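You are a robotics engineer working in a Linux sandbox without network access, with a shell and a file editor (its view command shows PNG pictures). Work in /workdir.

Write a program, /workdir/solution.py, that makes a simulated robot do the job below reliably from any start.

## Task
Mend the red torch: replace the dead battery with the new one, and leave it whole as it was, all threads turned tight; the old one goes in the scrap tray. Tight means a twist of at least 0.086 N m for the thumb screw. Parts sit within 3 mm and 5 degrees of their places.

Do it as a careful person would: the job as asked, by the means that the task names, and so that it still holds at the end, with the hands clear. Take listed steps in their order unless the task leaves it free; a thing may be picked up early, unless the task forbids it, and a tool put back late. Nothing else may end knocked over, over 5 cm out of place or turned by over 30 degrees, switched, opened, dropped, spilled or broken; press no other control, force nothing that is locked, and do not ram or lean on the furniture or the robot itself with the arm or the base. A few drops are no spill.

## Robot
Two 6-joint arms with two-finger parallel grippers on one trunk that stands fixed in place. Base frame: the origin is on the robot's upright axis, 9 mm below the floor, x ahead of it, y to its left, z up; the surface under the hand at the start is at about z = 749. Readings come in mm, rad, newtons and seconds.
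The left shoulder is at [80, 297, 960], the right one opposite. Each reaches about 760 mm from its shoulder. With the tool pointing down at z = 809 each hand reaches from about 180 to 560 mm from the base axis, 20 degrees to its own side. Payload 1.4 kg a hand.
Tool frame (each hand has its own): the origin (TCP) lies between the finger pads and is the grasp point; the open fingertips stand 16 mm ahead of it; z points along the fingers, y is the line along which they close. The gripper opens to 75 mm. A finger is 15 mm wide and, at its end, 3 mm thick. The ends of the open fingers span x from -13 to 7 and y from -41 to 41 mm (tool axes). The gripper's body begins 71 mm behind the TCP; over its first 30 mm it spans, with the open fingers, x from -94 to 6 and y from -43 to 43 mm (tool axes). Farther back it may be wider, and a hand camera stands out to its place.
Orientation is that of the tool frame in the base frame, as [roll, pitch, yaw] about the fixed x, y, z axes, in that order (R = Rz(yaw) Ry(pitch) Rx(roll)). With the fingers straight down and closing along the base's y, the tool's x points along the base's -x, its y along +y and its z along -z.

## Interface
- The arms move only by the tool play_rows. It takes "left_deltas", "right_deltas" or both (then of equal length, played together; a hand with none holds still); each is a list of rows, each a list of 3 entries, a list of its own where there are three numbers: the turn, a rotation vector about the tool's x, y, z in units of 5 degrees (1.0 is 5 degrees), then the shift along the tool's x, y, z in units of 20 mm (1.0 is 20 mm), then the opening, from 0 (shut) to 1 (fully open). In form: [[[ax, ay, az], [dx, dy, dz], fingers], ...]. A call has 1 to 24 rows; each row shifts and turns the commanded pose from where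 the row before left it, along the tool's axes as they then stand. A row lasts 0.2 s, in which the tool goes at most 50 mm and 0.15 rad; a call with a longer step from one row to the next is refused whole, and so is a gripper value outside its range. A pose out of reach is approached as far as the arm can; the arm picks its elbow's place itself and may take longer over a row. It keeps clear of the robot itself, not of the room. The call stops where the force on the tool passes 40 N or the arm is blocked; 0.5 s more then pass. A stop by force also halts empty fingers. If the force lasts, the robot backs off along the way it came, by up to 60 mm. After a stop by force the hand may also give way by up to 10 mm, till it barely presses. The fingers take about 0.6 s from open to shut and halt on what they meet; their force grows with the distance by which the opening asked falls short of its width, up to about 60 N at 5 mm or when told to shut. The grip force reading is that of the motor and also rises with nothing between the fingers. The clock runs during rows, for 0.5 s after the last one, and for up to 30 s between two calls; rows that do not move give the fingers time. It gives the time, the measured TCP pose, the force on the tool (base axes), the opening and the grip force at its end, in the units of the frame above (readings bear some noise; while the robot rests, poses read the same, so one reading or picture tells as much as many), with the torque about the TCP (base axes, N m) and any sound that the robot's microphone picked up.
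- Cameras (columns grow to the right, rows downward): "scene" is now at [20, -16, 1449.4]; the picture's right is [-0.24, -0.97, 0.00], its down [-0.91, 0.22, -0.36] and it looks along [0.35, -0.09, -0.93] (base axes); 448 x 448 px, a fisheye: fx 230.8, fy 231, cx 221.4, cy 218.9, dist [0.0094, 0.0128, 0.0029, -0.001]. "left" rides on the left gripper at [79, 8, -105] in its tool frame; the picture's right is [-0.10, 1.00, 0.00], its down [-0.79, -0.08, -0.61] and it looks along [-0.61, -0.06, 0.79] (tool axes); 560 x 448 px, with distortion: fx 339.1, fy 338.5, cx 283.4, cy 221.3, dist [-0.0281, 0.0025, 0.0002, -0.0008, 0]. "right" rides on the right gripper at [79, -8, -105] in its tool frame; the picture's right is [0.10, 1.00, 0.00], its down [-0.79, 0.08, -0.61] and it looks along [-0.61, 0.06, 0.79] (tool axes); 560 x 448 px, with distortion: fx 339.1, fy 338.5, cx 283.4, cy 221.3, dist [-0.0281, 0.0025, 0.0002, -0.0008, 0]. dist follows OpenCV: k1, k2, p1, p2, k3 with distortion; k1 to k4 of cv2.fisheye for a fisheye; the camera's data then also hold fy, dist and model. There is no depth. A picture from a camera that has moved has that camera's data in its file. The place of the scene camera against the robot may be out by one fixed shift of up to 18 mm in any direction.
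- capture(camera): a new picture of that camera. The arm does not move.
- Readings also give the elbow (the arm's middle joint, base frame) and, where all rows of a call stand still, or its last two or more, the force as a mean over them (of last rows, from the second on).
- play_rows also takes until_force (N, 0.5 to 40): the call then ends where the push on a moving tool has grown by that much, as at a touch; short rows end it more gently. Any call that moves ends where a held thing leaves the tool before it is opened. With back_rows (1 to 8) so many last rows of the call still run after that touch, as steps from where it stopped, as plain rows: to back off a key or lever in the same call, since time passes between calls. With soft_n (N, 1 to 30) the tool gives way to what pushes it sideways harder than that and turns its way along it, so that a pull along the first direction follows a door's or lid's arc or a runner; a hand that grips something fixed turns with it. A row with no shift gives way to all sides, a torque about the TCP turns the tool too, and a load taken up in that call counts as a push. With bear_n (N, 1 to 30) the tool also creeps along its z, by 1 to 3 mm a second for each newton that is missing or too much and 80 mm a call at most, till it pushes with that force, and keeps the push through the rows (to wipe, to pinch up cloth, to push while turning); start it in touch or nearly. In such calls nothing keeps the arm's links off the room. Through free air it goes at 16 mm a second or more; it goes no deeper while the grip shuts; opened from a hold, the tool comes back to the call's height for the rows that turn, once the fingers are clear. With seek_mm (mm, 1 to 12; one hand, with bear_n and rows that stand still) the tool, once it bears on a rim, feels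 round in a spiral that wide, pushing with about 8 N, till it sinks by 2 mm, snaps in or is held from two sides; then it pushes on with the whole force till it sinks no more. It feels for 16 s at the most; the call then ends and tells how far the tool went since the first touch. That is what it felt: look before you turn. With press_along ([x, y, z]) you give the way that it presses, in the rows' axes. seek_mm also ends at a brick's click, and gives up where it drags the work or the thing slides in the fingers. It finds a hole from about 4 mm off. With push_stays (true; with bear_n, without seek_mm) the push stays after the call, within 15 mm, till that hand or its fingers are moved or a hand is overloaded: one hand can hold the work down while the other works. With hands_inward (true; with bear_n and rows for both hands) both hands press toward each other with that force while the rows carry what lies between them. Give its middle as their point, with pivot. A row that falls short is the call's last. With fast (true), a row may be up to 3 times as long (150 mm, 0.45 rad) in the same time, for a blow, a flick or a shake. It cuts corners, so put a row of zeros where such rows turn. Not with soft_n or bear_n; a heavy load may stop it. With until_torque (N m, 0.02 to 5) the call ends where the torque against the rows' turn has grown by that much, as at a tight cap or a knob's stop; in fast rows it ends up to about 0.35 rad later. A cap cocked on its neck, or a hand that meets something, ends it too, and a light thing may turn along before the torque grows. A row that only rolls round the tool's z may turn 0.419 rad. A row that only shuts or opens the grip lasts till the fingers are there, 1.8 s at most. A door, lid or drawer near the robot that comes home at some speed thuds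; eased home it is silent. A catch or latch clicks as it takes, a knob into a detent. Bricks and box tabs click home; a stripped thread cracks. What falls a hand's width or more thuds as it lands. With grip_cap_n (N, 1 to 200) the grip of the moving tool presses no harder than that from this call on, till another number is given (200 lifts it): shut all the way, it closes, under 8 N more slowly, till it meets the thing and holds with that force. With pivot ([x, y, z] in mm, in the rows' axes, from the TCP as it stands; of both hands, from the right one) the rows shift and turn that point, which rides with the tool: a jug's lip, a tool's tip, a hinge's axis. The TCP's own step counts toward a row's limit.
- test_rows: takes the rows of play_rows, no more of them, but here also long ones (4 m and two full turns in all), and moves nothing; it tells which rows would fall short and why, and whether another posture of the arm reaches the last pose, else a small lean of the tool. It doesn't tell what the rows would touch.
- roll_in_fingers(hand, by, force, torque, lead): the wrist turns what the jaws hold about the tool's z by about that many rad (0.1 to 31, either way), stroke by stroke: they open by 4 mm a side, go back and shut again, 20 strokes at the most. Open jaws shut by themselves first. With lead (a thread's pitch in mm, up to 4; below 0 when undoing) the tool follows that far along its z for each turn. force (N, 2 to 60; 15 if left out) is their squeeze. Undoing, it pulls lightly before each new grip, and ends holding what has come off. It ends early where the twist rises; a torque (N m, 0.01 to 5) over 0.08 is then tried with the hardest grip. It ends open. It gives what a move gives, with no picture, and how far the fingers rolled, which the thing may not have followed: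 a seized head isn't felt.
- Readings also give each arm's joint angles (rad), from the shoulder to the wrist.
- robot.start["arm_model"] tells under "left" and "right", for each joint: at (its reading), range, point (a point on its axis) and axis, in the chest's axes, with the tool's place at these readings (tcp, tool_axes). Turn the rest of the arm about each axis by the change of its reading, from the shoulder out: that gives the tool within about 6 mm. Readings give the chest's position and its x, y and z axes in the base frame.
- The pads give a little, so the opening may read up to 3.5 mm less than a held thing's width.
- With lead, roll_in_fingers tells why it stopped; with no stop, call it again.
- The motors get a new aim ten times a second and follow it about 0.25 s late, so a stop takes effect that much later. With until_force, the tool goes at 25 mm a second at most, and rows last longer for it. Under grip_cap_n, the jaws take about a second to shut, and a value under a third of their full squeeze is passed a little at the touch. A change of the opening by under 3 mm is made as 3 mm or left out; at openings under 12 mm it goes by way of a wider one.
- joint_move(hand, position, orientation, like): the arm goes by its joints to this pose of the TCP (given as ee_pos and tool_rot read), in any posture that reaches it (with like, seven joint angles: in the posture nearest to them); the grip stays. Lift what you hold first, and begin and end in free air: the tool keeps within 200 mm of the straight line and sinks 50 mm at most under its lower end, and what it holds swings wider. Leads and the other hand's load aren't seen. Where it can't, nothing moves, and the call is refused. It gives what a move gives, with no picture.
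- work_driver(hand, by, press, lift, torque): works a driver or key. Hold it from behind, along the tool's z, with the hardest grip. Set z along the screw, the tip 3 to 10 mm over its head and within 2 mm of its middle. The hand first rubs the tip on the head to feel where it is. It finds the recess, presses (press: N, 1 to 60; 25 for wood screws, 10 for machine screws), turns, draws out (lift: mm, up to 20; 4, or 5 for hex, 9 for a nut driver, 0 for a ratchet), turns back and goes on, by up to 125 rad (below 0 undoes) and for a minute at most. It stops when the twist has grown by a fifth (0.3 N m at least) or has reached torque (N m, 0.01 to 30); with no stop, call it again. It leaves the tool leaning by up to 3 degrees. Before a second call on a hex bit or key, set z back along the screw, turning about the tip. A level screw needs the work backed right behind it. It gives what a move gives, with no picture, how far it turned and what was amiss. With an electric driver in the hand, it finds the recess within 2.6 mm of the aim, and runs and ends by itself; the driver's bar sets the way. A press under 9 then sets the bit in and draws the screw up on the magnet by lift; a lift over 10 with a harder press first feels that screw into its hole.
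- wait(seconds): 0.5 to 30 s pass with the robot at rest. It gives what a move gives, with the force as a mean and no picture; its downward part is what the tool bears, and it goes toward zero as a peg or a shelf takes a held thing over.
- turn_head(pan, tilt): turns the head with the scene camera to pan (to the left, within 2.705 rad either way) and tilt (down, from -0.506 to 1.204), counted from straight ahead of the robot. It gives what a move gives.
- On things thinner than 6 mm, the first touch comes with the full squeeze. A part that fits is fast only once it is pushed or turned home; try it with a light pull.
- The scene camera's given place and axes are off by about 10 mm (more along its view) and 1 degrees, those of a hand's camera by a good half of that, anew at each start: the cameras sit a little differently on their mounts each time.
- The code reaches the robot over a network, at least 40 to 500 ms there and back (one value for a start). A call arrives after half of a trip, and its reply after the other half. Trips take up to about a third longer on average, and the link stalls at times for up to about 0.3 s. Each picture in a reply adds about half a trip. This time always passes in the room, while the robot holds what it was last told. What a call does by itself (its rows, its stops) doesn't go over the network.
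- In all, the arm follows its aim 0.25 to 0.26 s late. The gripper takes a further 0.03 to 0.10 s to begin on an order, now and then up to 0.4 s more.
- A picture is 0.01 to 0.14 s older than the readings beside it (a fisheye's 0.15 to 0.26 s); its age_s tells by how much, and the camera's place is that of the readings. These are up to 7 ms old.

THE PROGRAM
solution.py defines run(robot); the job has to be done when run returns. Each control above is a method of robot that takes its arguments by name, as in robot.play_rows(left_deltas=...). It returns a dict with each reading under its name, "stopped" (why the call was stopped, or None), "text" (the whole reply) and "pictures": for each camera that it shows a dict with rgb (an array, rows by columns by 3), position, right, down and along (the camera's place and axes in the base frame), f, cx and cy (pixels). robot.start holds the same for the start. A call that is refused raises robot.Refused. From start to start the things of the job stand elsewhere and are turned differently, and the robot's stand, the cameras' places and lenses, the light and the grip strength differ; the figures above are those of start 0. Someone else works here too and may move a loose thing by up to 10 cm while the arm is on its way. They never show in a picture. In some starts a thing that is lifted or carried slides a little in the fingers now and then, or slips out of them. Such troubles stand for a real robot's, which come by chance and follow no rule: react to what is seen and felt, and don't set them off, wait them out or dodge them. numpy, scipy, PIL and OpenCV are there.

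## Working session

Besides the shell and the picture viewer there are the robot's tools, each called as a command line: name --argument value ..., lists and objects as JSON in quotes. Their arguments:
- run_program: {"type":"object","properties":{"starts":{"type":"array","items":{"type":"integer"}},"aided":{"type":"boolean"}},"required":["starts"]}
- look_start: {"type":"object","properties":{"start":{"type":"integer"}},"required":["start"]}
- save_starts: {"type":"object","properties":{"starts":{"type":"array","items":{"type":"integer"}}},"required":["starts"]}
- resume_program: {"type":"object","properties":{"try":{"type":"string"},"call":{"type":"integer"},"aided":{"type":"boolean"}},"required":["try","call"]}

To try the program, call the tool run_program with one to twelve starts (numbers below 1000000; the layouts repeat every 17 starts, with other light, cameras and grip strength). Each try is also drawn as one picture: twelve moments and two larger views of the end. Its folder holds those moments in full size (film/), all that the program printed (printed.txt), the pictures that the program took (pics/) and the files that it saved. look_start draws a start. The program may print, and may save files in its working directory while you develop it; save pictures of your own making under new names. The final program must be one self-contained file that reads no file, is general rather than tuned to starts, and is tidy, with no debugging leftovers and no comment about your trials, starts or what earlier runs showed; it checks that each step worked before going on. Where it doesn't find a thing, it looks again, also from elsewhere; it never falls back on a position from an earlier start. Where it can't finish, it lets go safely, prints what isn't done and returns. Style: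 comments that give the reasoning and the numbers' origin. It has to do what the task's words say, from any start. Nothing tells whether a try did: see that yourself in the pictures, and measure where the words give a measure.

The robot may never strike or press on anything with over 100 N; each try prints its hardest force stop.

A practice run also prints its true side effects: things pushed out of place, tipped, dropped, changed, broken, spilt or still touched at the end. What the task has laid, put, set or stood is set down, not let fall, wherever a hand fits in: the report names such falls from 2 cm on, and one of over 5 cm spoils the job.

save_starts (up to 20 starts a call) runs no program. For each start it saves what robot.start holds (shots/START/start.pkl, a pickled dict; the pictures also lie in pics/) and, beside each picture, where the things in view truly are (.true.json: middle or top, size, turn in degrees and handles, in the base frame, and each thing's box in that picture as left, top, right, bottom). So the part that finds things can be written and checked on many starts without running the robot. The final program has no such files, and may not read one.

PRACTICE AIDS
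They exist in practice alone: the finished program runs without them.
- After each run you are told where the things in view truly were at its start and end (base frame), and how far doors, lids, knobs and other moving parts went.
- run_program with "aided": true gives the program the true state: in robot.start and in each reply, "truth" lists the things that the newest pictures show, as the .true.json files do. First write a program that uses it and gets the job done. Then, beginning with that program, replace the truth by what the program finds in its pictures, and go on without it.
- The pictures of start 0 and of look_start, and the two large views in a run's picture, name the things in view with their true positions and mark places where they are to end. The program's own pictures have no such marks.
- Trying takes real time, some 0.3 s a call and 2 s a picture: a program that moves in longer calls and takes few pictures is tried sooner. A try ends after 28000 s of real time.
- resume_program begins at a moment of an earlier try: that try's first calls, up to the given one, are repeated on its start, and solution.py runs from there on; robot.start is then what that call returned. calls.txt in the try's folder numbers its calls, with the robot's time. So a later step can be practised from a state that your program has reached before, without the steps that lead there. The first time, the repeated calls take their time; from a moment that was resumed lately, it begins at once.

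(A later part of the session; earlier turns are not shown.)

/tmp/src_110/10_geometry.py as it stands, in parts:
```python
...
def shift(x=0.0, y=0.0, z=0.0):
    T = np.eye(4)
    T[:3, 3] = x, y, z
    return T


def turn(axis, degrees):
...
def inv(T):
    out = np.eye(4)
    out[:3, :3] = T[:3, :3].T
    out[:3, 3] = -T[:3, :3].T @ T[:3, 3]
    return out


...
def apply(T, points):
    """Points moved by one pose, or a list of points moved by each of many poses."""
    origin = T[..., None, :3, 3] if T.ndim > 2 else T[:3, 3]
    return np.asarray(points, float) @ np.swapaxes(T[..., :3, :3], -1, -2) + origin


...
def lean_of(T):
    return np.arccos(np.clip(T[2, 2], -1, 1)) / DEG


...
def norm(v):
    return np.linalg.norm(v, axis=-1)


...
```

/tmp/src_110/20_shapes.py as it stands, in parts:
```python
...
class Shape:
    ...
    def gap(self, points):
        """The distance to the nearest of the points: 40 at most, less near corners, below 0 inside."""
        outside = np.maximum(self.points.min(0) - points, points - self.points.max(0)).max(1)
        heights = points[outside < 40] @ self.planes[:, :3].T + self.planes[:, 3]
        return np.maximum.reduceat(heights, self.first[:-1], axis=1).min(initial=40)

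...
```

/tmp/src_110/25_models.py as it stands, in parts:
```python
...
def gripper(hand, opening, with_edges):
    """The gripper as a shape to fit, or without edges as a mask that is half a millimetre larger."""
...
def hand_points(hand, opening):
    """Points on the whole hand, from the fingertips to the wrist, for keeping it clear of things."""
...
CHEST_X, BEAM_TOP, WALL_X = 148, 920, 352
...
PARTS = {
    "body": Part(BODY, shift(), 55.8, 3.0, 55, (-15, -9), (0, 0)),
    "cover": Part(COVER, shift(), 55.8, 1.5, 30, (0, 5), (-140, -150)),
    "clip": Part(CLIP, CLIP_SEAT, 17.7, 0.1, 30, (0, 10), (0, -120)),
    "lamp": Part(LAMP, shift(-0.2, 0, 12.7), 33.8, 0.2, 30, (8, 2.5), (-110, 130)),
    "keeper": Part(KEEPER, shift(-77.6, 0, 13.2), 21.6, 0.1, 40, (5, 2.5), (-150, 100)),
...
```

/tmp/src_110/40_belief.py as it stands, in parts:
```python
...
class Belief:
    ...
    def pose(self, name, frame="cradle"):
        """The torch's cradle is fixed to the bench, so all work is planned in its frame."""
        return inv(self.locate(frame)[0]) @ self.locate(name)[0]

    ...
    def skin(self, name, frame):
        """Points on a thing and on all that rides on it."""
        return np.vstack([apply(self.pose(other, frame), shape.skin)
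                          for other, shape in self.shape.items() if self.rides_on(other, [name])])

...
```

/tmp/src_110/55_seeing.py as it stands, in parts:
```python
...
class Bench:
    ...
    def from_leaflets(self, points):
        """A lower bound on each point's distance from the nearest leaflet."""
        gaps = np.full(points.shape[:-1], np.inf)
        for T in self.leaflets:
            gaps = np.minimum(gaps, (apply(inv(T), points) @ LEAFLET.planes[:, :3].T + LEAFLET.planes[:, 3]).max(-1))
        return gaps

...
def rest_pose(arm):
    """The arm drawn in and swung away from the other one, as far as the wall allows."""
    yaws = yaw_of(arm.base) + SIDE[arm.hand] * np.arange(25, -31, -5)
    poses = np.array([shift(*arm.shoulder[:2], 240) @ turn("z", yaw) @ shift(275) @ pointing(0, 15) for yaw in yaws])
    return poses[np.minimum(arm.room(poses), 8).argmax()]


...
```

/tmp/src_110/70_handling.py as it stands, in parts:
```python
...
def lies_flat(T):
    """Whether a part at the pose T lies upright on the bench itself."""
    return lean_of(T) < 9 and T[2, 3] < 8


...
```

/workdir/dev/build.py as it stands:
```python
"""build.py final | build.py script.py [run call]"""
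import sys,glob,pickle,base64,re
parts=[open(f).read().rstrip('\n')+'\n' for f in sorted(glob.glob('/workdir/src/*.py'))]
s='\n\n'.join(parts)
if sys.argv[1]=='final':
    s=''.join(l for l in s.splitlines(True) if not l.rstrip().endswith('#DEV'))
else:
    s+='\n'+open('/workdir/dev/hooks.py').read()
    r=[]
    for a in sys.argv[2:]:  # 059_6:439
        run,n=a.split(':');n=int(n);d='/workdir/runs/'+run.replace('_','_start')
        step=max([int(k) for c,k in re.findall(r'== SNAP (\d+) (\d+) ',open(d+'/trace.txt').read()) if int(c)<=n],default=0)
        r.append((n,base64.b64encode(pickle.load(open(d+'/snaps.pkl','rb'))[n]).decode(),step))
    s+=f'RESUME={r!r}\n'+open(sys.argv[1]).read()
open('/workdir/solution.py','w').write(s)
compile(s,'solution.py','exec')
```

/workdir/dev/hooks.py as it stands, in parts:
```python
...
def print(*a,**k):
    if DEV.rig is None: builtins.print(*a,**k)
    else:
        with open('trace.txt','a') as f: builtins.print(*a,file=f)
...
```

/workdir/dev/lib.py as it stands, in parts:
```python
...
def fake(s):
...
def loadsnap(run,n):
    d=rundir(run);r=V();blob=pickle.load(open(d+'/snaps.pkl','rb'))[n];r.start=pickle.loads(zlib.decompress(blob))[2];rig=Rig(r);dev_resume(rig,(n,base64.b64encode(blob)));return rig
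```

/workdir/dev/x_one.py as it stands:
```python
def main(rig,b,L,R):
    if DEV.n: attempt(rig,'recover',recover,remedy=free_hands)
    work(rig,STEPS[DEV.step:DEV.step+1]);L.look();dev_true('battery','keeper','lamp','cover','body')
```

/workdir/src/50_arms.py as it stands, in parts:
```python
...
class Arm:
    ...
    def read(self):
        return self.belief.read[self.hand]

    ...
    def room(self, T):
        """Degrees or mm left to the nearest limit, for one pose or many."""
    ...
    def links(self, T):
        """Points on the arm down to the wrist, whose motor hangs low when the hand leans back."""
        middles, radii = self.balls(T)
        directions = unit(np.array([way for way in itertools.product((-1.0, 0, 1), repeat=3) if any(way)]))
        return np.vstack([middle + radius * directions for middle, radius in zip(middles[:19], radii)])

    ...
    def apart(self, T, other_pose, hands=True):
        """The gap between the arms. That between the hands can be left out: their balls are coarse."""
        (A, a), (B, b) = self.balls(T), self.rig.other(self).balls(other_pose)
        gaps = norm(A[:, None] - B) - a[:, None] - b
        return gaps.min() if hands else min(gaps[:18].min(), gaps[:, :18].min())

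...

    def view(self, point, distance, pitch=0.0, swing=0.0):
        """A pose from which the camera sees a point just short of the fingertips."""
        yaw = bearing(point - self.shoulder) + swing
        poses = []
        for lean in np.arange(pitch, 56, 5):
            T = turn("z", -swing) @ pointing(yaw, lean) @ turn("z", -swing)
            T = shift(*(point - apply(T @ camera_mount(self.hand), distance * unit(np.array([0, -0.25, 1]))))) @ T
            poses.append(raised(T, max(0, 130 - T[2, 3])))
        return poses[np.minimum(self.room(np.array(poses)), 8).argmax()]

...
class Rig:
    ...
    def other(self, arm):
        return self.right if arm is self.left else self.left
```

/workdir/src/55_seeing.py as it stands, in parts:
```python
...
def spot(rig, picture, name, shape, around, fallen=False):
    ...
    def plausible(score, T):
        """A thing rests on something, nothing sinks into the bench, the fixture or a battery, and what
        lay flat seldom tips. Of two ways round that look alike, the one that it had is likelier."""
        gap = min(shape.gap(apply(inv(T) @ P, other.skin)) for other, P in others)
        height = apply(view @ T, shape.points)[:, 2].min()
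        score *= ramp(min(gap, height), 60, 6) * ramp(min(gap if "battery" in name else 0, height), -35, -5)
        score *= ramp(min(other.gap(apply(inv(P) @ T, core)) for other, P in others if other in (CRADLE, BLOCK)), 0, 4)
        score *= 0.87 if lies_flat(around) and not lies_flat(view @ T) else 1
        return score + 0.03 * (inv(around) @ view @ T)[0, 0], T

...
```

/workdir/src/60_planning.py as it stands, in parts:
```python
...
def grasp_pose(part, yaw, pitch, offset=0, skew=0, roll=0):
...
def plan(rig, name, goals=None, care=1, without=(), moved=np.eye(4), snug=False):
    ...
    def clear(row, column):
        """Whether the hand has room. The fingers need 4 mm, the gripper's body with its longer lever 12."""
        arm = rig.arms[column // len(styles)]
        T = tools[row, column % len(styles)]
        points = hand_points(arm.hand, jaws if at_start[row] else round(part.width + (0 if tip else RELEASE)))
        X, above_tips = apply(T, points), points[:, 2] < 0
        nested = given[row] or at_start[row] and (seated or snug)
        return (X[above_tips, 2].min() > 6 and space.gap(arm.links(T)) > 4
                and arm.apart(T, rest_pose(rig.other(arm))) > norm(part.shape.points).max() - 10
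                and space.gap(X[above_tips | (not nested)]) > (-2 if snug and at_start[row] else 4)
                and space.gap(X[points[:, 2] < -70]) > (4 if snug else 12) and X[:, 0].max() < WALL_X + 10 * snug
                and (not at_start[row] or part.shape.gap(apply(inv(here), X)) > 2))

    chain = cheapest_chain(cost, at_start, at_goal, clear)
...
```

```bash
cd /workdir && cat dev/moved.py && cat > /tmp/a.py <<'E'
exec(open('dev/lib.py').read())
rig=loadsnap('111_1102',353);b=rig.belief;arm=rig.left
T=shift(-311,90,0)@turn('z',32)@grasp_pose(PARTS['lamp'],0,-20,0,0,-10)
P=hand_points('left',44)
for n in ('rear screw','block'):
  X=apply(inv(b.pose(n))@T,P)
  g=np.array([b.shape[n].gap(x[None]) for x in X]);k=np.argsort(g)[:5]
  print(n,np.c_[P[k],g[k]].round(1))
  print(gripper('left',44,False).gap(apply(inv(T),b.skin(n,'cradle'))))
E
python3 /tmp/a.py; sed -n 1,107p src/20_shapes.py | grep -n "def gap" -A12; grep -n "skin" src/20_shapes.py src/40_belief.py
```

```text
"""can a part that has been moved by up to 10 cm still be planned for? python3 dev/moved.py SEED COUNT RUN..."""
exec(open('/workdir/dev/lib.py').read())
def dev_say(*a): pass
def case(job):
    run,n,name,seed=job;rig=loadsnap(run,n);b=rig.belief;rng=np.random.default_rng(seed);P=b.pose(name);sp=Space(rig,[name]);D=[]
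    for _ in range(50):
        a=rng.uniform(0,360);d=rng.uniform(60,100);T=shift(d*np.cos(a*DEG),d*np.sin(a*DEG))@P@turn('z',rng.uniform(-20,20));b.put(name,T,LYING,'cradle')
        X=b.skin(name,'cradle')
        if sp.gap(X)>3 and min(b.shape[name].gap(apply(inv(T)@inv(Q),s.skin)) for s,Q in sp.things)>3 and rig.bench.cluttered(X).mean()<0.1: break
    else: return ''
    def drag(name,arm,T,step): D.append(arm.hand[0]);b.put(name,step@b.pose(name),LYING,'cradle')
    globals()['drag']=drag;t=time.time()
    try: m=plan_or_drag(rig,name,[b.pose('body')@PARTS[name].seat],10);r='ok %d'%len(m)
    except Trouble as e: r='FAIL'
    return f"{r} {''.join(D) or '-'} {run} {n} {name} seed {seed} from {ff(P[:2,3],0)} to {ff(T[:2,3],0)} yaw {yaw_of(T):.0f} base {ff((b.value['cradle']@T)[:2,3],0)} {time.time()-t:.0f}s"
if __name__=='__main__':
    jobs=[];k=int(sys.argv[1])
    for run in sys.argv[3:]:
        t=open(rundir(run)+'/trace.txt').read()
        for step,name in ((7,'new battery'),(8,'keeper'),(9,'lamp'),(10,'cover')):
            m=re.search(rf'== SNAP (\d+) {step} ',t)
            for _ in range(int(sys.argv[2])): k+=1;jobs.append((run,int(m[1]),name,k))
    with multiprocessing.Pool(2) as p:
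        for r in p.imap_unordered(case,jobs): builtins.print('##',r,flush=True)
rear screw [[-53.8 -38.8 -34.   -0.8]
 [-55.2 -43.3 -44.    2.9]
 [-33.9 -38.8 -34.    3.8]
 [-39.9 -33.5 -22.    6.6]
 [-34.8 -43.3 -44.    8.2]]
-2.1823305030200686
block [[-39.9 -33.5 -22.    1.9]
 [-39.9 -22.  -22.    3.5]
 [-53.8 -22.  -34.    6.4]
 [-53.8 -38.8 -34.    9.2]
 [-29.5 -29.  -12.   10.4]]
-2.1823305030200686
72:    def gap(self, points):
73-        """The distance to the nearest of the points: 40 at most, less near corners, below 0 inside."""
74-        outside = np.maximum(self.points.min(0) - points, points - self.points.max(0)).max(1)
75-        heights = points[outside < 40] @ self.planes[:, :3].T + self.planes[:, 3]
76-        return np.maximum.reduceat(heights, self.first[:-1], axis=1).min(initial=40)
77-
78-    def cast(self, origin, rays):
79-        """Distance, colour and face normal where each unit ray first meets the shape."""
80-        distance = np.full(len(rays), np.inf)
81-        colour = np.full(len(rays), ANY)
82-        normal = np.zeros((len(rays), 3))
83-        to_middle = self.middle - origin
84-        near = norm(to_middle) ** 2 - (rays @ to_middle.T) ** 2 < self.radius ** 2
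src/20_shapes.py:69:        skin = np.vstack([np.linspace(a, b, int(norm(a - b) / 10) + 2) for a, b in ends])
src/20_shapes.py:70:        self.skin = skin[np.unique(np.floor(skin / 7), axis=0, return_index=True)[1]]
src/40_belief.py:122:    def skin(self, name, frame):
src/40_belief.py:124:        return np.vstack([apply(self.pose(other, frame), shape.skin)
src/40_belief.py:185:    shown = picture.shows(picture.project(apply(T, shape.skin))).mean() * match.count / (whole + 1)
```

```bash
cd /workdir && cat src/88_recovery.py
```

```text
# ---------------------------------------------------------------------------------------------
# When something has gone wrong
# ---------------------------------------------------------------------------------------------

def carrier(name):
    return "cover" if name in (*SCREWS, "clip") else "body"


def empty_hand(arm):
    """Leaves a held part where it is if that is its seat, or else sets it down at a safe place."""
    rig, belief, name = arm.rig, arm.belief, arm.held
    if name == "body":
        let_go(arm, "cradle", spread(2, 2))
    elif norm(off_seat(belief, name)[:3]) < 8:
        let_go(arm, carrier(name), spread(1, 1))
    elif name in SCREWS and name not in rig.lost:
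        Knob(rig, name).insert("block", BLOCK_TOP)
    else:
        belief.load[arm.hand] = PARTS[name].weight
        arm.press(raised(arm.pose, 15), 0 * UP)
        watch(arm)
        set_down(arm, place_nearby(arm))


def set_right(rig, name):
    """Gets a fallen part to lie flat on the bench, a quarter turn at a time."""
    for _ in range(5):
        if lies_flat(rig.belief.pose(name)) or name == "dead battery" and in_tray(rig.belief, name):
            return
        rig.lost.add(name)  # if no hand can take it as it seems to lie, the next try looks at it anew
        move = fetch(rig, name)
        rig.lost.remove(name)
        set_down(move.arm, move.goal)
        dev_true(name.split()[0])  #DEV
    raise Trouble(f"the {name} doesn't lie flat")


def find_screw(rig, name):
    """The pose of a screw that has slipped out. It is small and mirrors the bench, so it has to show
    in three pictures. Among many, a chance match reaches about 0.6, and more at a leaflet's foot."""
    belief, views, best = rig.belief, [], []

    def score(T):
        shares = [try_pose(picture, SCREW, inv(view) @ T, spread(1, 2), others)[0] for picture, view, others in views]
        return sum(sorted(shares)[-3:]) / 3 * (rig.bench.from_leaflets(apply(T, SCREW.points)).max() > 40)

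    for picture, near in look_round(rig, belief.pose(name), True):
        view = belief.pose(picture.camera)
        others, region = belief.scene(view, [name]) + rig.bench.masks(view), near[:2, 3:] + 130 * BOTH
        views.append((picture, view, others))
        guesses = [T for _, T in best] + [belief.pose(frame) @ in_hole(name, frame) for frame in ("block", "cover")]
        for P in (standing(SCREW, turn("y", tilt)) for tilt in (0, 85, 180)):
            matches = detect(picture, inv(view), Shape(placed(SCREW, P)), region, others, spread([3, 3, 1], 4), 8)
            guesses += [view @ T @ P for _, T in ranked(matches)[:3]]
        best = ranked((score(T), T) for T in guesses)[:6]
        dev_spot(name, best[:1])  #DEV
        if best[0][0] > (0.75 if len(views) < 6 else 0.63):
            return best[0][1]
    raise Trouble(f"the {name} is nowhere in sight")


def plan_screw(rig, name, snug=False):
    """The next move of a fallen screw on its way to the block. The jaws take it across its axis, by
    the head or else by the shank, and the hand's lean tilts it by up to a quarter turn. One that
    stands on its head is first set down 15 degrees past its tipping point. With 'snug' the
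    fingertips may brush the bench and what the screw lies against."""
    belief, space, here = rig.belief, Space(rig, [name]), rig.belief.pose(name)
    on_head = lean_of(here) > 135
    play, margin = (9, -2.5) if snug else (RELEASE, 1.5)
    spins = np.array([turn("z", yaw) for yaw in range(0, 360, 10)])
    free, free_cost = free_places(rig, name, [])
    on_side = [free @ standing(SCREW, turn("y", tilt)) for tilt in (118 if on_head else 90) * BOTH]
    places = np.concatenate([here @ spins, *on_side, belief.pose("block") @ SOCKETS[name] @ spins])
    spots = [(7, 4)] if on_head else [(Knob.HEAD, 17), (22, 4)]  # height over the tip, and width there
    styles = list(itertools.product(rig.arms, spots, range(0, 360, 4)))
    grasps = np.array([shift(0, 0, height) @ pointing(0, lean) @ inv(PADS) for _, (height, _), lean in styles])
    tools, row = places[:, None] @ grasps, np.arange(len(places))
    at_start, in_block = row < len(spins), row >= len(places) - len(spins)
    # Upright fingers and level jaws are best. To a camera right above it, the head hides the socket.
    cost = 4 + 3 * tools[..., 2, 2] + 8 * np.abs(tools[..., 2, 1]) + np.pad(np.tile(free_cost, 2), len(spins))[:, None]
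    cost[in_block] += 20 * np.maximum(tools[in_block, :, 2, 0], 0)
    for column, (arm, (height, width), _) in enumerate(styles):
        points = hand_points(arm.hand, width + play)
        lowest = (tools[:, column, 2, :3] @ points.T).min(1) + tools[:, column, 2, 3]
        usable = lowest > np.where(at_start, max(margin, 0), 1.5)
        if height != Knob.HEAD:
            cost[:, column] += 1
            usable &= ~in_block & (grasps[column, 2, 2] > -0.1)  # the fingers keep off the head
        room = arm.room(tools[:, column])
        cost[:, column] += np.where(usable & (room > -8), 5 * ramp(room, 15, -8), np.inf)

    def clear(row, column):
        arm, (_, width), _ = styles[column]
        points = hand_points(arm.hand, width + play)
        X = apply(tools[row, column], points)
        upper = np.vstack([X[points[:, 2] < -30], arm.links(tools[row, column])])
        return min(space.gap(X), space.gap(upper) - 5) > margin and X[:, 0].max() < WALL_X

    chain = cheapest_chain(cost, at_start, ~at_start & ~in_block if on_head else in_block, clear)
    if not chain and snug:
        raise Trouble(f"no hand can take the {name} where it has fallen")
    if not chain:
        return plan_screw(rig, name, True)
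    dev_say("plan", *[(styles[c][0].hand, styles[c][1][0], styles[c][2], round(lean_of(tools[a, c] @ turn("y", 180))), round(styles[c][0].room(tools[a, c])), round(styles[c][0].room(tools[b, c])), ff(places[b][:2, 3], 0)) for a, c, b in chain])  #DEV
    start, column, end = chain[0]
    (arm, (_, width), _), grasp = styles[column], grasps[column]
    return Move(arm, spins[start] @ grasp, grasp, places[end], PARTS[name]._replace(width=width), width + play)


def retrieve_screw(rig, name):
    """Gets a screw that has slipped out to stand in one of its holes again."""
    belief = rig.belief
    for _ in range(5):
        belief.put(name, find_screw(rig, name), SEATED, "cradle")
        dev_true("screw")  #DEV
        for frame in ("block", "cover"):
            if norm((belief.pose(name, frame) - in_hole(name, frame))[:3, 3]) < 10:
                return belief.put(name, in_hole(name, frame), spread(1, 2), frame)
        move = plan_screw(rig, name)
        arm = move.arm
        go(arm, raised(belief.pose(name) @ move.reach, 40), move.jaws)
        for height in (16, 0):
            middle = inv(belief.pose(name)) @ shift(*belief.skin(name, "cradle").mean(0))
            belief.loosen(name, spread([2, 2, 0.2], 2), middle)
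            if belief.fit(see(arm), [name], 0.35) < 0.35:
                raise Trouble(f"the {name} isn't where it was")
            arm.settle(raised(belief.pose(name) @ move.reach, height), 1)
        take_hold(move, name, 50)
        arm.press(raised(arm.pose, 15), 0 * UP)
        if lean_of(move.goal) < 15:
            feed_screw(arm, "block", inv(belief.pose("block")) @ move.goal, BLOCK_TOP)
        else:
            set_down(arm, move.goal)
    raise Trouble(f"the {name} doesn't get back into the block")


def reseat_torch(rig, within):
    """Puts the torch back in its cradle if it has slid forward by more than 'within'."""
    belief, arm, part = rig.belief, rig.left, PARTS["body"]
    waist = (part.grip[0], 0, part.grip[1])
    for _ in range(3):
        slid = belief.pose("body")[0, 3]
        dev_say("slid", slid)  #DEV
        if slid < within:
            return
        go(arm, raised(over(arm, waist), 60), FULL_OPENING)
        see(arm)
        arm.settle(raised(over(arm, waist), 40), 2)
        T = over(arm, waist)
        arm.settle(T, 1.5)
        grasp = inv(belief.pose("body")) @ T
        take_hold(Move(arm, grasp, grasp, None, part, FULL_OPENING), "body")
        fitting, lift = Fitting(arm, "cradle", shift(0, 0, SPLIT)), 16 if slid > 20 else 4
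        for T in (raised(T, lift), fitting.tool(lift, 3), fitting.tool(2, 3)):
            arm.press(T, 0 * UP)
        arm.press(fitting.tool(2), np.array([-3.0, 0, 0]))
        arm.press(fitting.tool(-4), np.array([-2.0, 0, 0]))
        let_go(arm, "cradle", spread(2, 2))
        see(arm, True)
        jolted(belief)
    raise Trouble("the torch doesn't go back into its cradle")


def free_hands(rig):
    """Sets down what the hands hold, notes what they have lost, and lifts them off the work."""
    belief = rig.belief
    for arm in rig.arms:
        if arm.held and holding(arm):
            empty_hand(arm)
        elif arm.held:
            rig.lost.add(arm.held)
            belief.attach(arm.held, "cradle", LYING)
            arm.held, belief.load[arm.hand] = None, 0.0
        if "body" in belief.shape and arm.pose[2, 3] < 130:
            arm.grip(max(arm.jaws, min(arm.opening + 8, FULL_OPENING)))
            arm.move(raised(arm.pose, 50))
        arm.relax()


def recover(rig):
    """Gets to a state from which a step can begin anew: the hands empty, the torch in its cradle,
    and each loose part found and the right way up."""
    belief = rig.belief
    free_hands(rig)
    for name in sorted(rig.lost):
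        if name == "body":
            see(rig.left, True)
        elif name in SCREWS:
            retrieve_screw(rig, name)
        else:
            find(rig, name, PARTS[name].shape, belief.pose(name), True)
            if norm(off_seat(belief, name)) < 8:  # it has dropped in, and may stick there
                belief.attach(name, carrier(name), spread(1, 1))
        dev_true(name.split()[0], "body")  #DEV
        rig.lost.remove(name)
    if "body" in belief.shape:
        # A torch that has to be put back first is rid of all that has fallen onto it.
        slid = belief.pose("body")[0, 3] > 8
        for name in PARTS:
            loose = name != "body" and belief.parent.get(name) == "cradle"
            if loose and (slid or as_it_lies(name, belief.pose(name))[2]):
                set_right(rig, name)
        reseat_torch(rig, 8)
```

```bash
cd /workdir && PYTHONPATH=. python3 - <<'E'
from dev.ed import *
sub('60','''        nested = given[row] or at_start[row] and (seated or snug)
        return (X[above_tips, 2].min() > 6 and space.gap(arm.links(T)) > 4
                and arm.apart(T, rest_pose(rig.other(arm))) > norm(part.shape.points).max() - 10
                and space.gap(X[above_tips | (not nested)]) > (-2 if snug and at_start[row] else 4)
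                and space.gap(X[points[:, 2] < -70]) > (4 if snug else 12) and X[:, 0].max() < WALL_X + 10 * snug
''','''        nested = given[row] or at_start[row] and (seated or snug)
        upper = points[:, 2] < (-15 if snug and lies_flat(belief.pose(name)) else -70)  # a flat part can be dragged
        return (X[above_tips, 2].min() > 6 and space.gap(arm.links(T)) > 4
                and arm.apart(T, rest_pose(rig.other(arm))) > norm(part.shape.points).max() - 10
                and space.gap(X[above_tips | (not nested)]) > (-2 if snug and at_start[row] else 4)
                and space.gap(X[upper]) > (4 if snug else 12) and X[:, 0].max() < WALL_X + 10 * snug
''')
sub('50','''        for lean in np.arange(pitch, 56, 5):''','''        for lean in (*np.arange(pitch, 56, 5), -10, -20):''')
sub('55','''        score *= 0.87 if lies_flat(around)''','''        score *= rig.bench.from_leaflets(apply(view @ T, shape.points)).max() > 10
        score *= 0.87 if lies_flat(around)''')
sub('55','''"""A thing rests on something, nothing sinks into the bench, the fixture or a battery, and what
        lay flat seldom tips. Of two ways round that look alike, the one that it had is likelier."""''','''"""A thing rests on something, nothing sinks into the bench, the fixture, a leaflet or a battery, and
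        what lay flat seldom tips. Of two ways round that look alike, the one that it had is likelier."""''')
E
grep -n "\.view(" src/*.py
cat > /tmp/a.py <<'E'
exec(open('dev/lib.py').read())
rig=loadsnap('111_1102',353);b=rig.belief
for p in ((-311,90,0),(-331,111,0),(-350,60,0),(-300,0,0)):
  for arm in rig.arms:
    for sw in (0,35,-35):
      T=arm.view(np.array(p,float),280,swing=sw);print(p,arm.hand,sw,round(arm.room(T)),round(lean_of(T@turn('y',180))),T[:3,3].round())
E
python3 /tmp/a.py
```

```text
src/55_seeing.py:174:            go(arm, arm.view(np.array(point), distance, swing=swing))
src/55_seeing.py:267:            T = arm.view(point, 280 if fallen else 320, swing=swing)
(-311, 90, 0) left 0 15 20 [-308.  112.  155.]
(-311, 90, 0) left 35 16 20 [-289.  109.  153.]
(-311, 90, 0) left -35 5 20 [-323.  124.  152.]
(-311, 90, 0) right 0 -29 30 [-257.    1.  130.]
(-311, 90, 0) right 35 -28 30 [-245.   16.  130.]
(-311, 90, 0) right -35 -72 20 [-286.   14.  133.]
(-331, 111, 0) left 0 12 20 [-331.  133.  155.]
(-331, 111, 0) left 35 15 20 [-311.  133.  153.]
(-331, 111, 0) left -35 -4 20 [-348.  144.  152.]
(-331, 111, 0) right 0 -35 35 [-271.   15.  130.]
(-331, 111, 0) right 35 -33 35 [-259.   29.  130.]
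(-331, 111, 0) right -35 -79 25 [-300.   25.  130.]
(-350, 60, 0) left 0 -38 20 [-352.   82.  155.]
(-350, 60, 0) left 35 -22 20 [-332.   83.  153.]
(-350, 60, 0) left -35 -56 20 [-369.   91.  152.]
(-350, 60, 0) right 0 -66 25 [-296.  -16.  130.]
(-350, 60, 0) right 35 -63 25 [-285.   -0.  130.]
(-350, 60, 0) right -35 -104 15 [-326.   -4.  139.]
(-300, 0, 0) left 0 -34 20 [-290.   19.  155.]
(-300, 0, 0) left 35 -27 20 [-272.   10.  153.]
(-300, 0, 0) left -35 -29 20 [-300.   37.  152.]
(-300, 0, 0) right 0 -65 10 [-266.  -47.  144.]
(-300, 0, 0) right 35 -60 15 [-248.  -41.  140.]
(-300, 0, 0) right -35 -102 5 [-291.  -44.  148.]
```

```bash
cd /workdir && cat > /tmp/a.py <<'E'
exec(open('dev/lib.py').read())
for s in range(17):
  rig=fake(s);out=[]
  for arm in rig.arms:
    for p,d,sw in (((-60, -90, 0), 360, -40), ((-90, -60, 0), 340, 35), ((-20, 0, 50), 210, 0),((190,-60,0),320,0),((170,60,0),320,0)):
      T=arm.view(np.array(p,float),d,swing=sw);back=T[:2,2]@(np.array(p)-arm.shoulder)[:2]<-1
      if back: out.append((arm.hand,p,round(arm.room(T)),round(lean_of(T@turn('y',180)))))
  print(s,out)
E
python3 /tmp/a.py; python3 dev/build.py dev/x_one.py 110_1102:335
```

```text
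0 [('left', (-90, -60, 0), 6, 10)]
1 []
2 []
3 []
4 []
5 [('left', (-90, -60, 0), 6, 10)]
6 []
7 [('left', (-90, -60, 0), 3, 10)]
8 [('left', (-90, -60, 0), -3, 20), ('right', (-60, -90, 0), -36, 10)]
9 [('left', (-90, -60, 0), 5, 10), ('right', (-60, -90, 0), -25, 10)]
10 []
11 []
12 []
13 []
14 []
15 []
16 []
```

```bash
cd /workdir && PYTHONPATH=. python3 - <<'E'
from dev.ed import *
sub('50','''    def view(self, point, distance, pitch=0.0, swing=0.0):
        """A pose from which the camera sees a point just short of the fingertips."""''','''    def view(self, point, distance, swing, more_leans=()):
        """A pose from which the camera sees a point just short of the fingertips. Leaning forward
        gains reach, and leaning back keeps the camera off the chest."""''')
sub('50','''(*np.arange(pitch, 56, 5), -10, -20):''','''(*range(0, 56, 5), *more_leans):''')
sub('55','''distance, swing=swing))''','''distance, swing))''')
sub('55','''280 if fallen else 320, swing=swing)''','''280 if fallen else 320, swing, (-10, -20))''')
E
python3 dev/build.py dev/x_one.py 110_1102:335; cat dev/x_one.py
```

```text
def main(rig,b,L,R):
    if DEV.n: attempt(rig,'recover',recover,remedy=free_hands)
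    work(rig,STEPS[DEV.step:DEV.step+1]);L.look();dev_true('battery','keeper','lamp','cover','body')
```

resume_program --try "110_start1102" --call 335 --aided true

```text
start 1102: the program ran to its end; ended at 588 s after 42 calls; force stops 0; side effects: none; picture: runs/112_start1102/film.png
truly, at the start (base frame, mm): new battery middle [608.0, -30.0, 749.0], turned 146.0 degrees; case cover middle [401.0, 120.0, 793.0], turned -42.0 degrees; grip clip middle [407.0, 180.0, 777.0], turned -42.0 degrees; thumb screw middle [316.0, 178.0, 792.0], turned -42.0 degrees; thumb screw middle [421.0, 83.0, 792.0], turned -42.0 degrees; scrap tray top [453.0, -115.0, 738.0], turned -42.0 degrees; torch body middle [401.0, 120.0, 771.0], turned -42.0 degrees; scrap tray middle [453.0, -115.0, 746.0], turned -42.0 degrees; leaflet middle [631.0, 258.0, 866.0], turned -27.0 degrees
truly, at the end (base frame, mm): new battery middle [371.0, 128.0, 772.0], turned -42.0 degrees; side lamp middle [397.0, 106.0, 791.0], turned -42.0 degrees; case cover middle [314.0, 25.0, 753.0], turned -42.0 degrees; battery keeper middle [338.0, 158.0, 792.0], turned -42.0 degrees; grip clip middle [321.0, 83.0, 745.0], turned -42.0 degrees; dead battery middle [454.0, -116.0, 753.0], turned -43.0 degrees; scrap tray top [453.0, -115.0, 738.0], turned -42.0 degrees; torch body middle [406.0, 117.0, 771.0], turned -42.0 degrees; scrap tray middle [453.0, -115.0, 746.0], turned -42.0 degrees; leaflet middle [631.0, 258.0, 866.0], turned -27.0 degrees
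truly, parts that move: brown mailer tuck flap turns from 90 (shut) to 0 (open) degrees: -0 at the start, -0 to -0 on the way, -0 at the end; brown mailer lid turns from 90 (shut) to 0 (open) degrees: -0 at the start, -0 to -0 on the way, -0 at the end; brown mailer back wall turns from 90 (shut) to 0 (open) degrees: -0 at the start, -0 to -0 on the way, -0 at the end; brown mailer left lid wing turns from 90 (shut) to 0 (open) degrees: 0 at the start, 0 to 0 on the way, 0 at the end; brown mailer right lid wing turns from 90 (shut) to 0 (open) degrees: 0 at the start, 0 to 0 on the way, 0 at the end; brown mailer right inner wall turns from 90 (shut) to 0 (open) degrees: -0 at the start, -0 to -0 on the way, -0 at the end; brown mailer right back ear turns from 90 (shut) to 0 (open) degrees: 0 at the start, 0 to 0 on the way, 0 at the end
```

```bash
cd /workdir && grep -v "fit " runs/112_start1102/trace.txt | cut -c1-130 | head -50; (timeout 560 python3 dev/dry.py 0 $(seq 0 16) > /tmp/dry_new.txt 2>&1; ls -la /tmp/dry*.txt)
```

```text
== SNAP 335 9 resumed (0 s)
336 t526 L2  tip[-82.1 -0.1 103.2] r[0.3 -0.0 0.2] push[0.0 0.1 -0.6] Mz0.03 o58.0 g0 
337 t527 L2  tip[-83.0 -0.1 151.8] r[0.2 0.1 0.3] push[-0.1 -0.2 1.1] Mz0.0 o58.0 g0 
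338 t528 Ljoint_move  tip[-82.8 -0.1 151.5] r[0.2 0.1 0.3] push[-0.1 -0.1 0.9] Mz0.01 o58.0 g0 
339 t528 Rjoint_move  tip[259.2 -359.7 224.4] r[37.7 14.2 0.0] push[0.3 0.2 -0.1] Mz-0.04 o74.8 g0 
   > slid 5.35
   > plan lamp ('left', (0, 0, 0), (0, 0), 18, '5 0 0')
340 t534 L14  tip[-274.1 172.0 43.2] r[30.2 0.1 -0.2] push[-0.1 0.1 0.0] Mz-0.02 o63.0 g0 
   spot lamp 0.95 [-308 99 1 32 l0]
   > plan lamp ('left', (0, -20, 0), (30, 0), 2, '5 0 0')
342 t537 L6  tip[-301.7 103.1 43.9] r[62.8 -19.9 0.2] push[-0.3 -0.3 -0.8] Mz-0.01 o63.0 g0 
   spot lamp 1.03 [-311 90 1 33 l0]
   > plan lamp ('left', (0, -10, 0), (0, 0), 13, '5 0 0')
   > drag left 0.0 70.0 -303.7 106.0 23.5 155.1 -41.5 -7.3
344 t545 L13  tip[-307.9 101.2 44.0] r[150.4 -0.1 20.4] push[0.2 -0.2 -0.9] Mz0.01 o0.0 g0 
346 t546 L3  tip[-307.8 99.2 13.9] r[149.8 -0.2 20.4] push[0.1 0.4 0.8] Mz0.01 o0.0 g0 
347 t547 L1  tip[-306.9 102.6 14.7] r[150.4 -0.0 19.9] push[-0.0 -0.2 -0.6] Mz-0.03 o0.0 g0 
348 t548 L1  tip[-307.3 101.5 14.7] r[150.0 -0.0 19.9] push[0.1 -0.1 -0.3] Mz0.01 o0.0 g0 
349 t549 L3  tip[-306.2 104.8 9.0] r[149.9 0.4 19.5] push[0.2 -0.6 -4.6] Mz-0.03 o0.0 g0 
350 t552 L12  tip[-307.1 171.7 9.0] r[150.0 -0.0 20.0] push[0.1 0.9 -3.9] Mz0.02 o0.0 g0 
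351 t553 L1  tip[-305.5 171.3 20.1] r[149.7 -0.3 20.1] push[-0.1 -0.1 -1.2] Mz0.0 o0.0 g0 
352 t554 L2  tip[-306.4 171.7 59.1] r[150.3 0.0 20.0] push[-0.0 -0.1 -0.5] Mz0.06 o0.0 g0 
   fit: not in view cradle
   fit: not in view cradle
    true side lamp -308.1 147.5 4.0 yaw 35 tilt 0 0 9
   > plan lamp ('left', (0, -10, 0), (0, 0), 7, '5 0 0')
354 t560 L16  tip[-307.1 151.4 41.0] r[35.5 -11.8 1.3] push[0.1 -0.1 -0.3] Mz0.03 o62.8 g0 
356 t562 L2  tip[-303.8 150.9 14.2] r[35.6 -11.3 1.2] push[0.2 0.0 0.2] Mz-0.04 o62.8 g0 
358 t563 L1  tip[-303.3 149.9 2.4] r[35.4 -10.8 0.5] push[0.1 0.2 0.2] Mz0.0 o62.8 g0 
359 t564 L1  tip[-301.5 152.0 2.5] r[35.4 -10.5 0.9] push[-0.1 -0.1 -0.2] Mz0.0 o62.8 g0 
360 t564 L1  tip[-302.6 150.3 2.1] r[35.4 -10.5 0.6] push[-0.1 0.1 0.4] Mz-0.01 o62.8 g0 
361 t566 L2 grip_cap_n=30 tip[-302.8 150.7 2.6] r[35.4 -10.5 0.6] push[-0.1 0.0 -0.1] Mz0.03 o33.2 g30 
362 t573 L1  tip[-302.7 152.0 27.3] r[35.6 -10.3 0.6] push[-0.0 -0.1 0.1] Mz0.0 o33.2 g30 
363 t577 L17  tip[13.1 -0.7 87.6] r[0.3 -9.7 0.0] push[-0.1 0.0 -0.7] Mz0.01 o33.2 g31 
365 t578 L2  tip[12.4 0.5 68.3] r[0.0 -10.5 -0.3] push[0.1 0.0 0.1] Mz0.01 o33.2 g30 
366 t579 L1  tip[13.2 0.6 68.9] r[0.1 -10.4 -0.1] push[0.1 -0.1 -0.3] Mz-0.02 o33.2 g31 
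368 t580 L1  tip[13.8 -0.0 66.3] r[0.4 -10.7 -0.3] push[-0.1 0.2 -0.1] Mz0.0 o33.2 g31 
   > hover 0.5 -0.3 11.7 -0.2 -0.1 0.3
369 t581 L3  tip[13.7 0.2 58.6] r[0.1 -10.8 -0.2] push[-0.1 0.0 -0.2] Mz-0.01 o33.2 g30 
   > down 4.07
370 t582 L1  tip[13.3 -0.5 54.7] r[0.1 -10.9 -0.2] push[0.1 0.0 0.5] Mz-0.06 o33.2 g31 
   > down 0.1
371 t583 L2  tip[13.3 1.1 54.4] r[0.3 -10.6 -0.2] push[-0.3 -0.0 -0.5] Mz-0.01 o33.2 g31 
   > down -0.16
372 t584 L3  tip[13.9 -0.1 54.2] r[0.2 -10.7 -0.2] push[-0.1 0.0 -2.8] Mz0.02 o33.2 g31 
373 t585 L1  tip[13.1 1.2 54.6] r[0.3 -10.7 -0.2] push[0.0 -0.1 -0.0] Mz-0.01 o33.2 g30 
374 t586 L2  tip[13.4 0.8 54.8] r[0.3 -10.7 -0.2] push[0.0 -0.0 -0.2] Mz0.02 o47.2 g0 
375 t587 L2  tip[12.7 1.6 99.0] r[0.3 -10.9 -0.1] push[0.1 -0.1 0.4] Mz0.02 o47.2 g0 
   > off seat lamp True 0.1 0.3 -0.1 -0.0 -0.0 -0.1
== SNAP 376 10 side lamp back (71 s)
-rw-r--r-- 1 agent agent 1114 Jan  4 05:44 /tmp/dry1.txt
-rw-r--r-- 1 agent agent  888 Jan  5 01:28 /tmp/dry_new.txt
-rw-r--r-- 1 agent agent  888 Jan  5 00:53 /tmp/dry_old.txt
-rw-r--r-- 1 agent agent 1281 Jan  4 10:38 /tmp/dry_out.txt
-rw-r--r-- 1 agent agent 1281 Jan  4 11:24 /tmp/dry_out2.txt
-rw-r--r-- 1 agent agent 1526 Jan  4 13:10 /tmp/dry_seeds.txt
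```

```bash
cd /workdir && diff <(sed -E 's/[0-9]+s//' /tmp/dry_old.txt | sort) <(sed -E 's/[0-9]+s//' /tmp/dry_new.txt | sort); head -5 /tmp/dry_new.txt; timeout 560 python3 dev/moved.py 0 3 110_1100 110_1101 110_1103 110_1104 110_1105 110_1106 110_1107 110_1108 110_1109 110_1110 110_902 110_1102 2>&1 | grep '##' > /tmp/mv.txt; wc -l /tmp/mv.txt; awk '{print $2,$3,($2=="ok"?$4:"")}' /tmp/mv.txt | sort | uniq -c; grep FAIL /tmp/mv.txt
```

```text
0 cL-32,11 lL-10,13 kL-20,3 nR2,-13 h[15, 15] 
1 cL-2,-15 lL-10,13 kL-2,13 nR-20,-1 h[15, 15] 
2 cL-18,-7 lL-30,17 kL-10,-9 dL2,-13 nR-2,-17 h[15, 15] 
3 cL-2,-15 lL-10,13 kL-30,15 h[15, 15] 
4 cL-20,-7 lL-10,15 kL-8,-9 dL4,-15 nR-2,-17 h[15, 15] 
144 /tmp/mv.txt
      3 FAIL - 
     78 ok 1 -
     14 ok 1 l
     39 ok 2 -
      4 ok 2 l
      3 ok 2 r
      1 ok 2 rr
      2 ok 3 -
## FAIL - 110_1105 380 cover seed 58 from -221 -71 to -312 -107 yaw -14 base 147 254 2s
## FAIL - 110_1105 380 cover seed 59 from -221 -71 to -300 -119 yaw -45 base 144 237 2s
## FAIL - 110_1105 380 cover seed 60 from -221 -71 to -304 -108 yaw -26 base 151 247 2s
```

```bash
cd /workdir && python3 dev/build.py final && python3 dev/lint.py; wc -l solution.py; grep -n -i "dev\b\|dev_\|start [0-9]\|trial\|earlier run" solution.py | head
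```

```text
unused top {'run'}
undefined set()
unused attr set()
2774 lines
2774 solution.py
```

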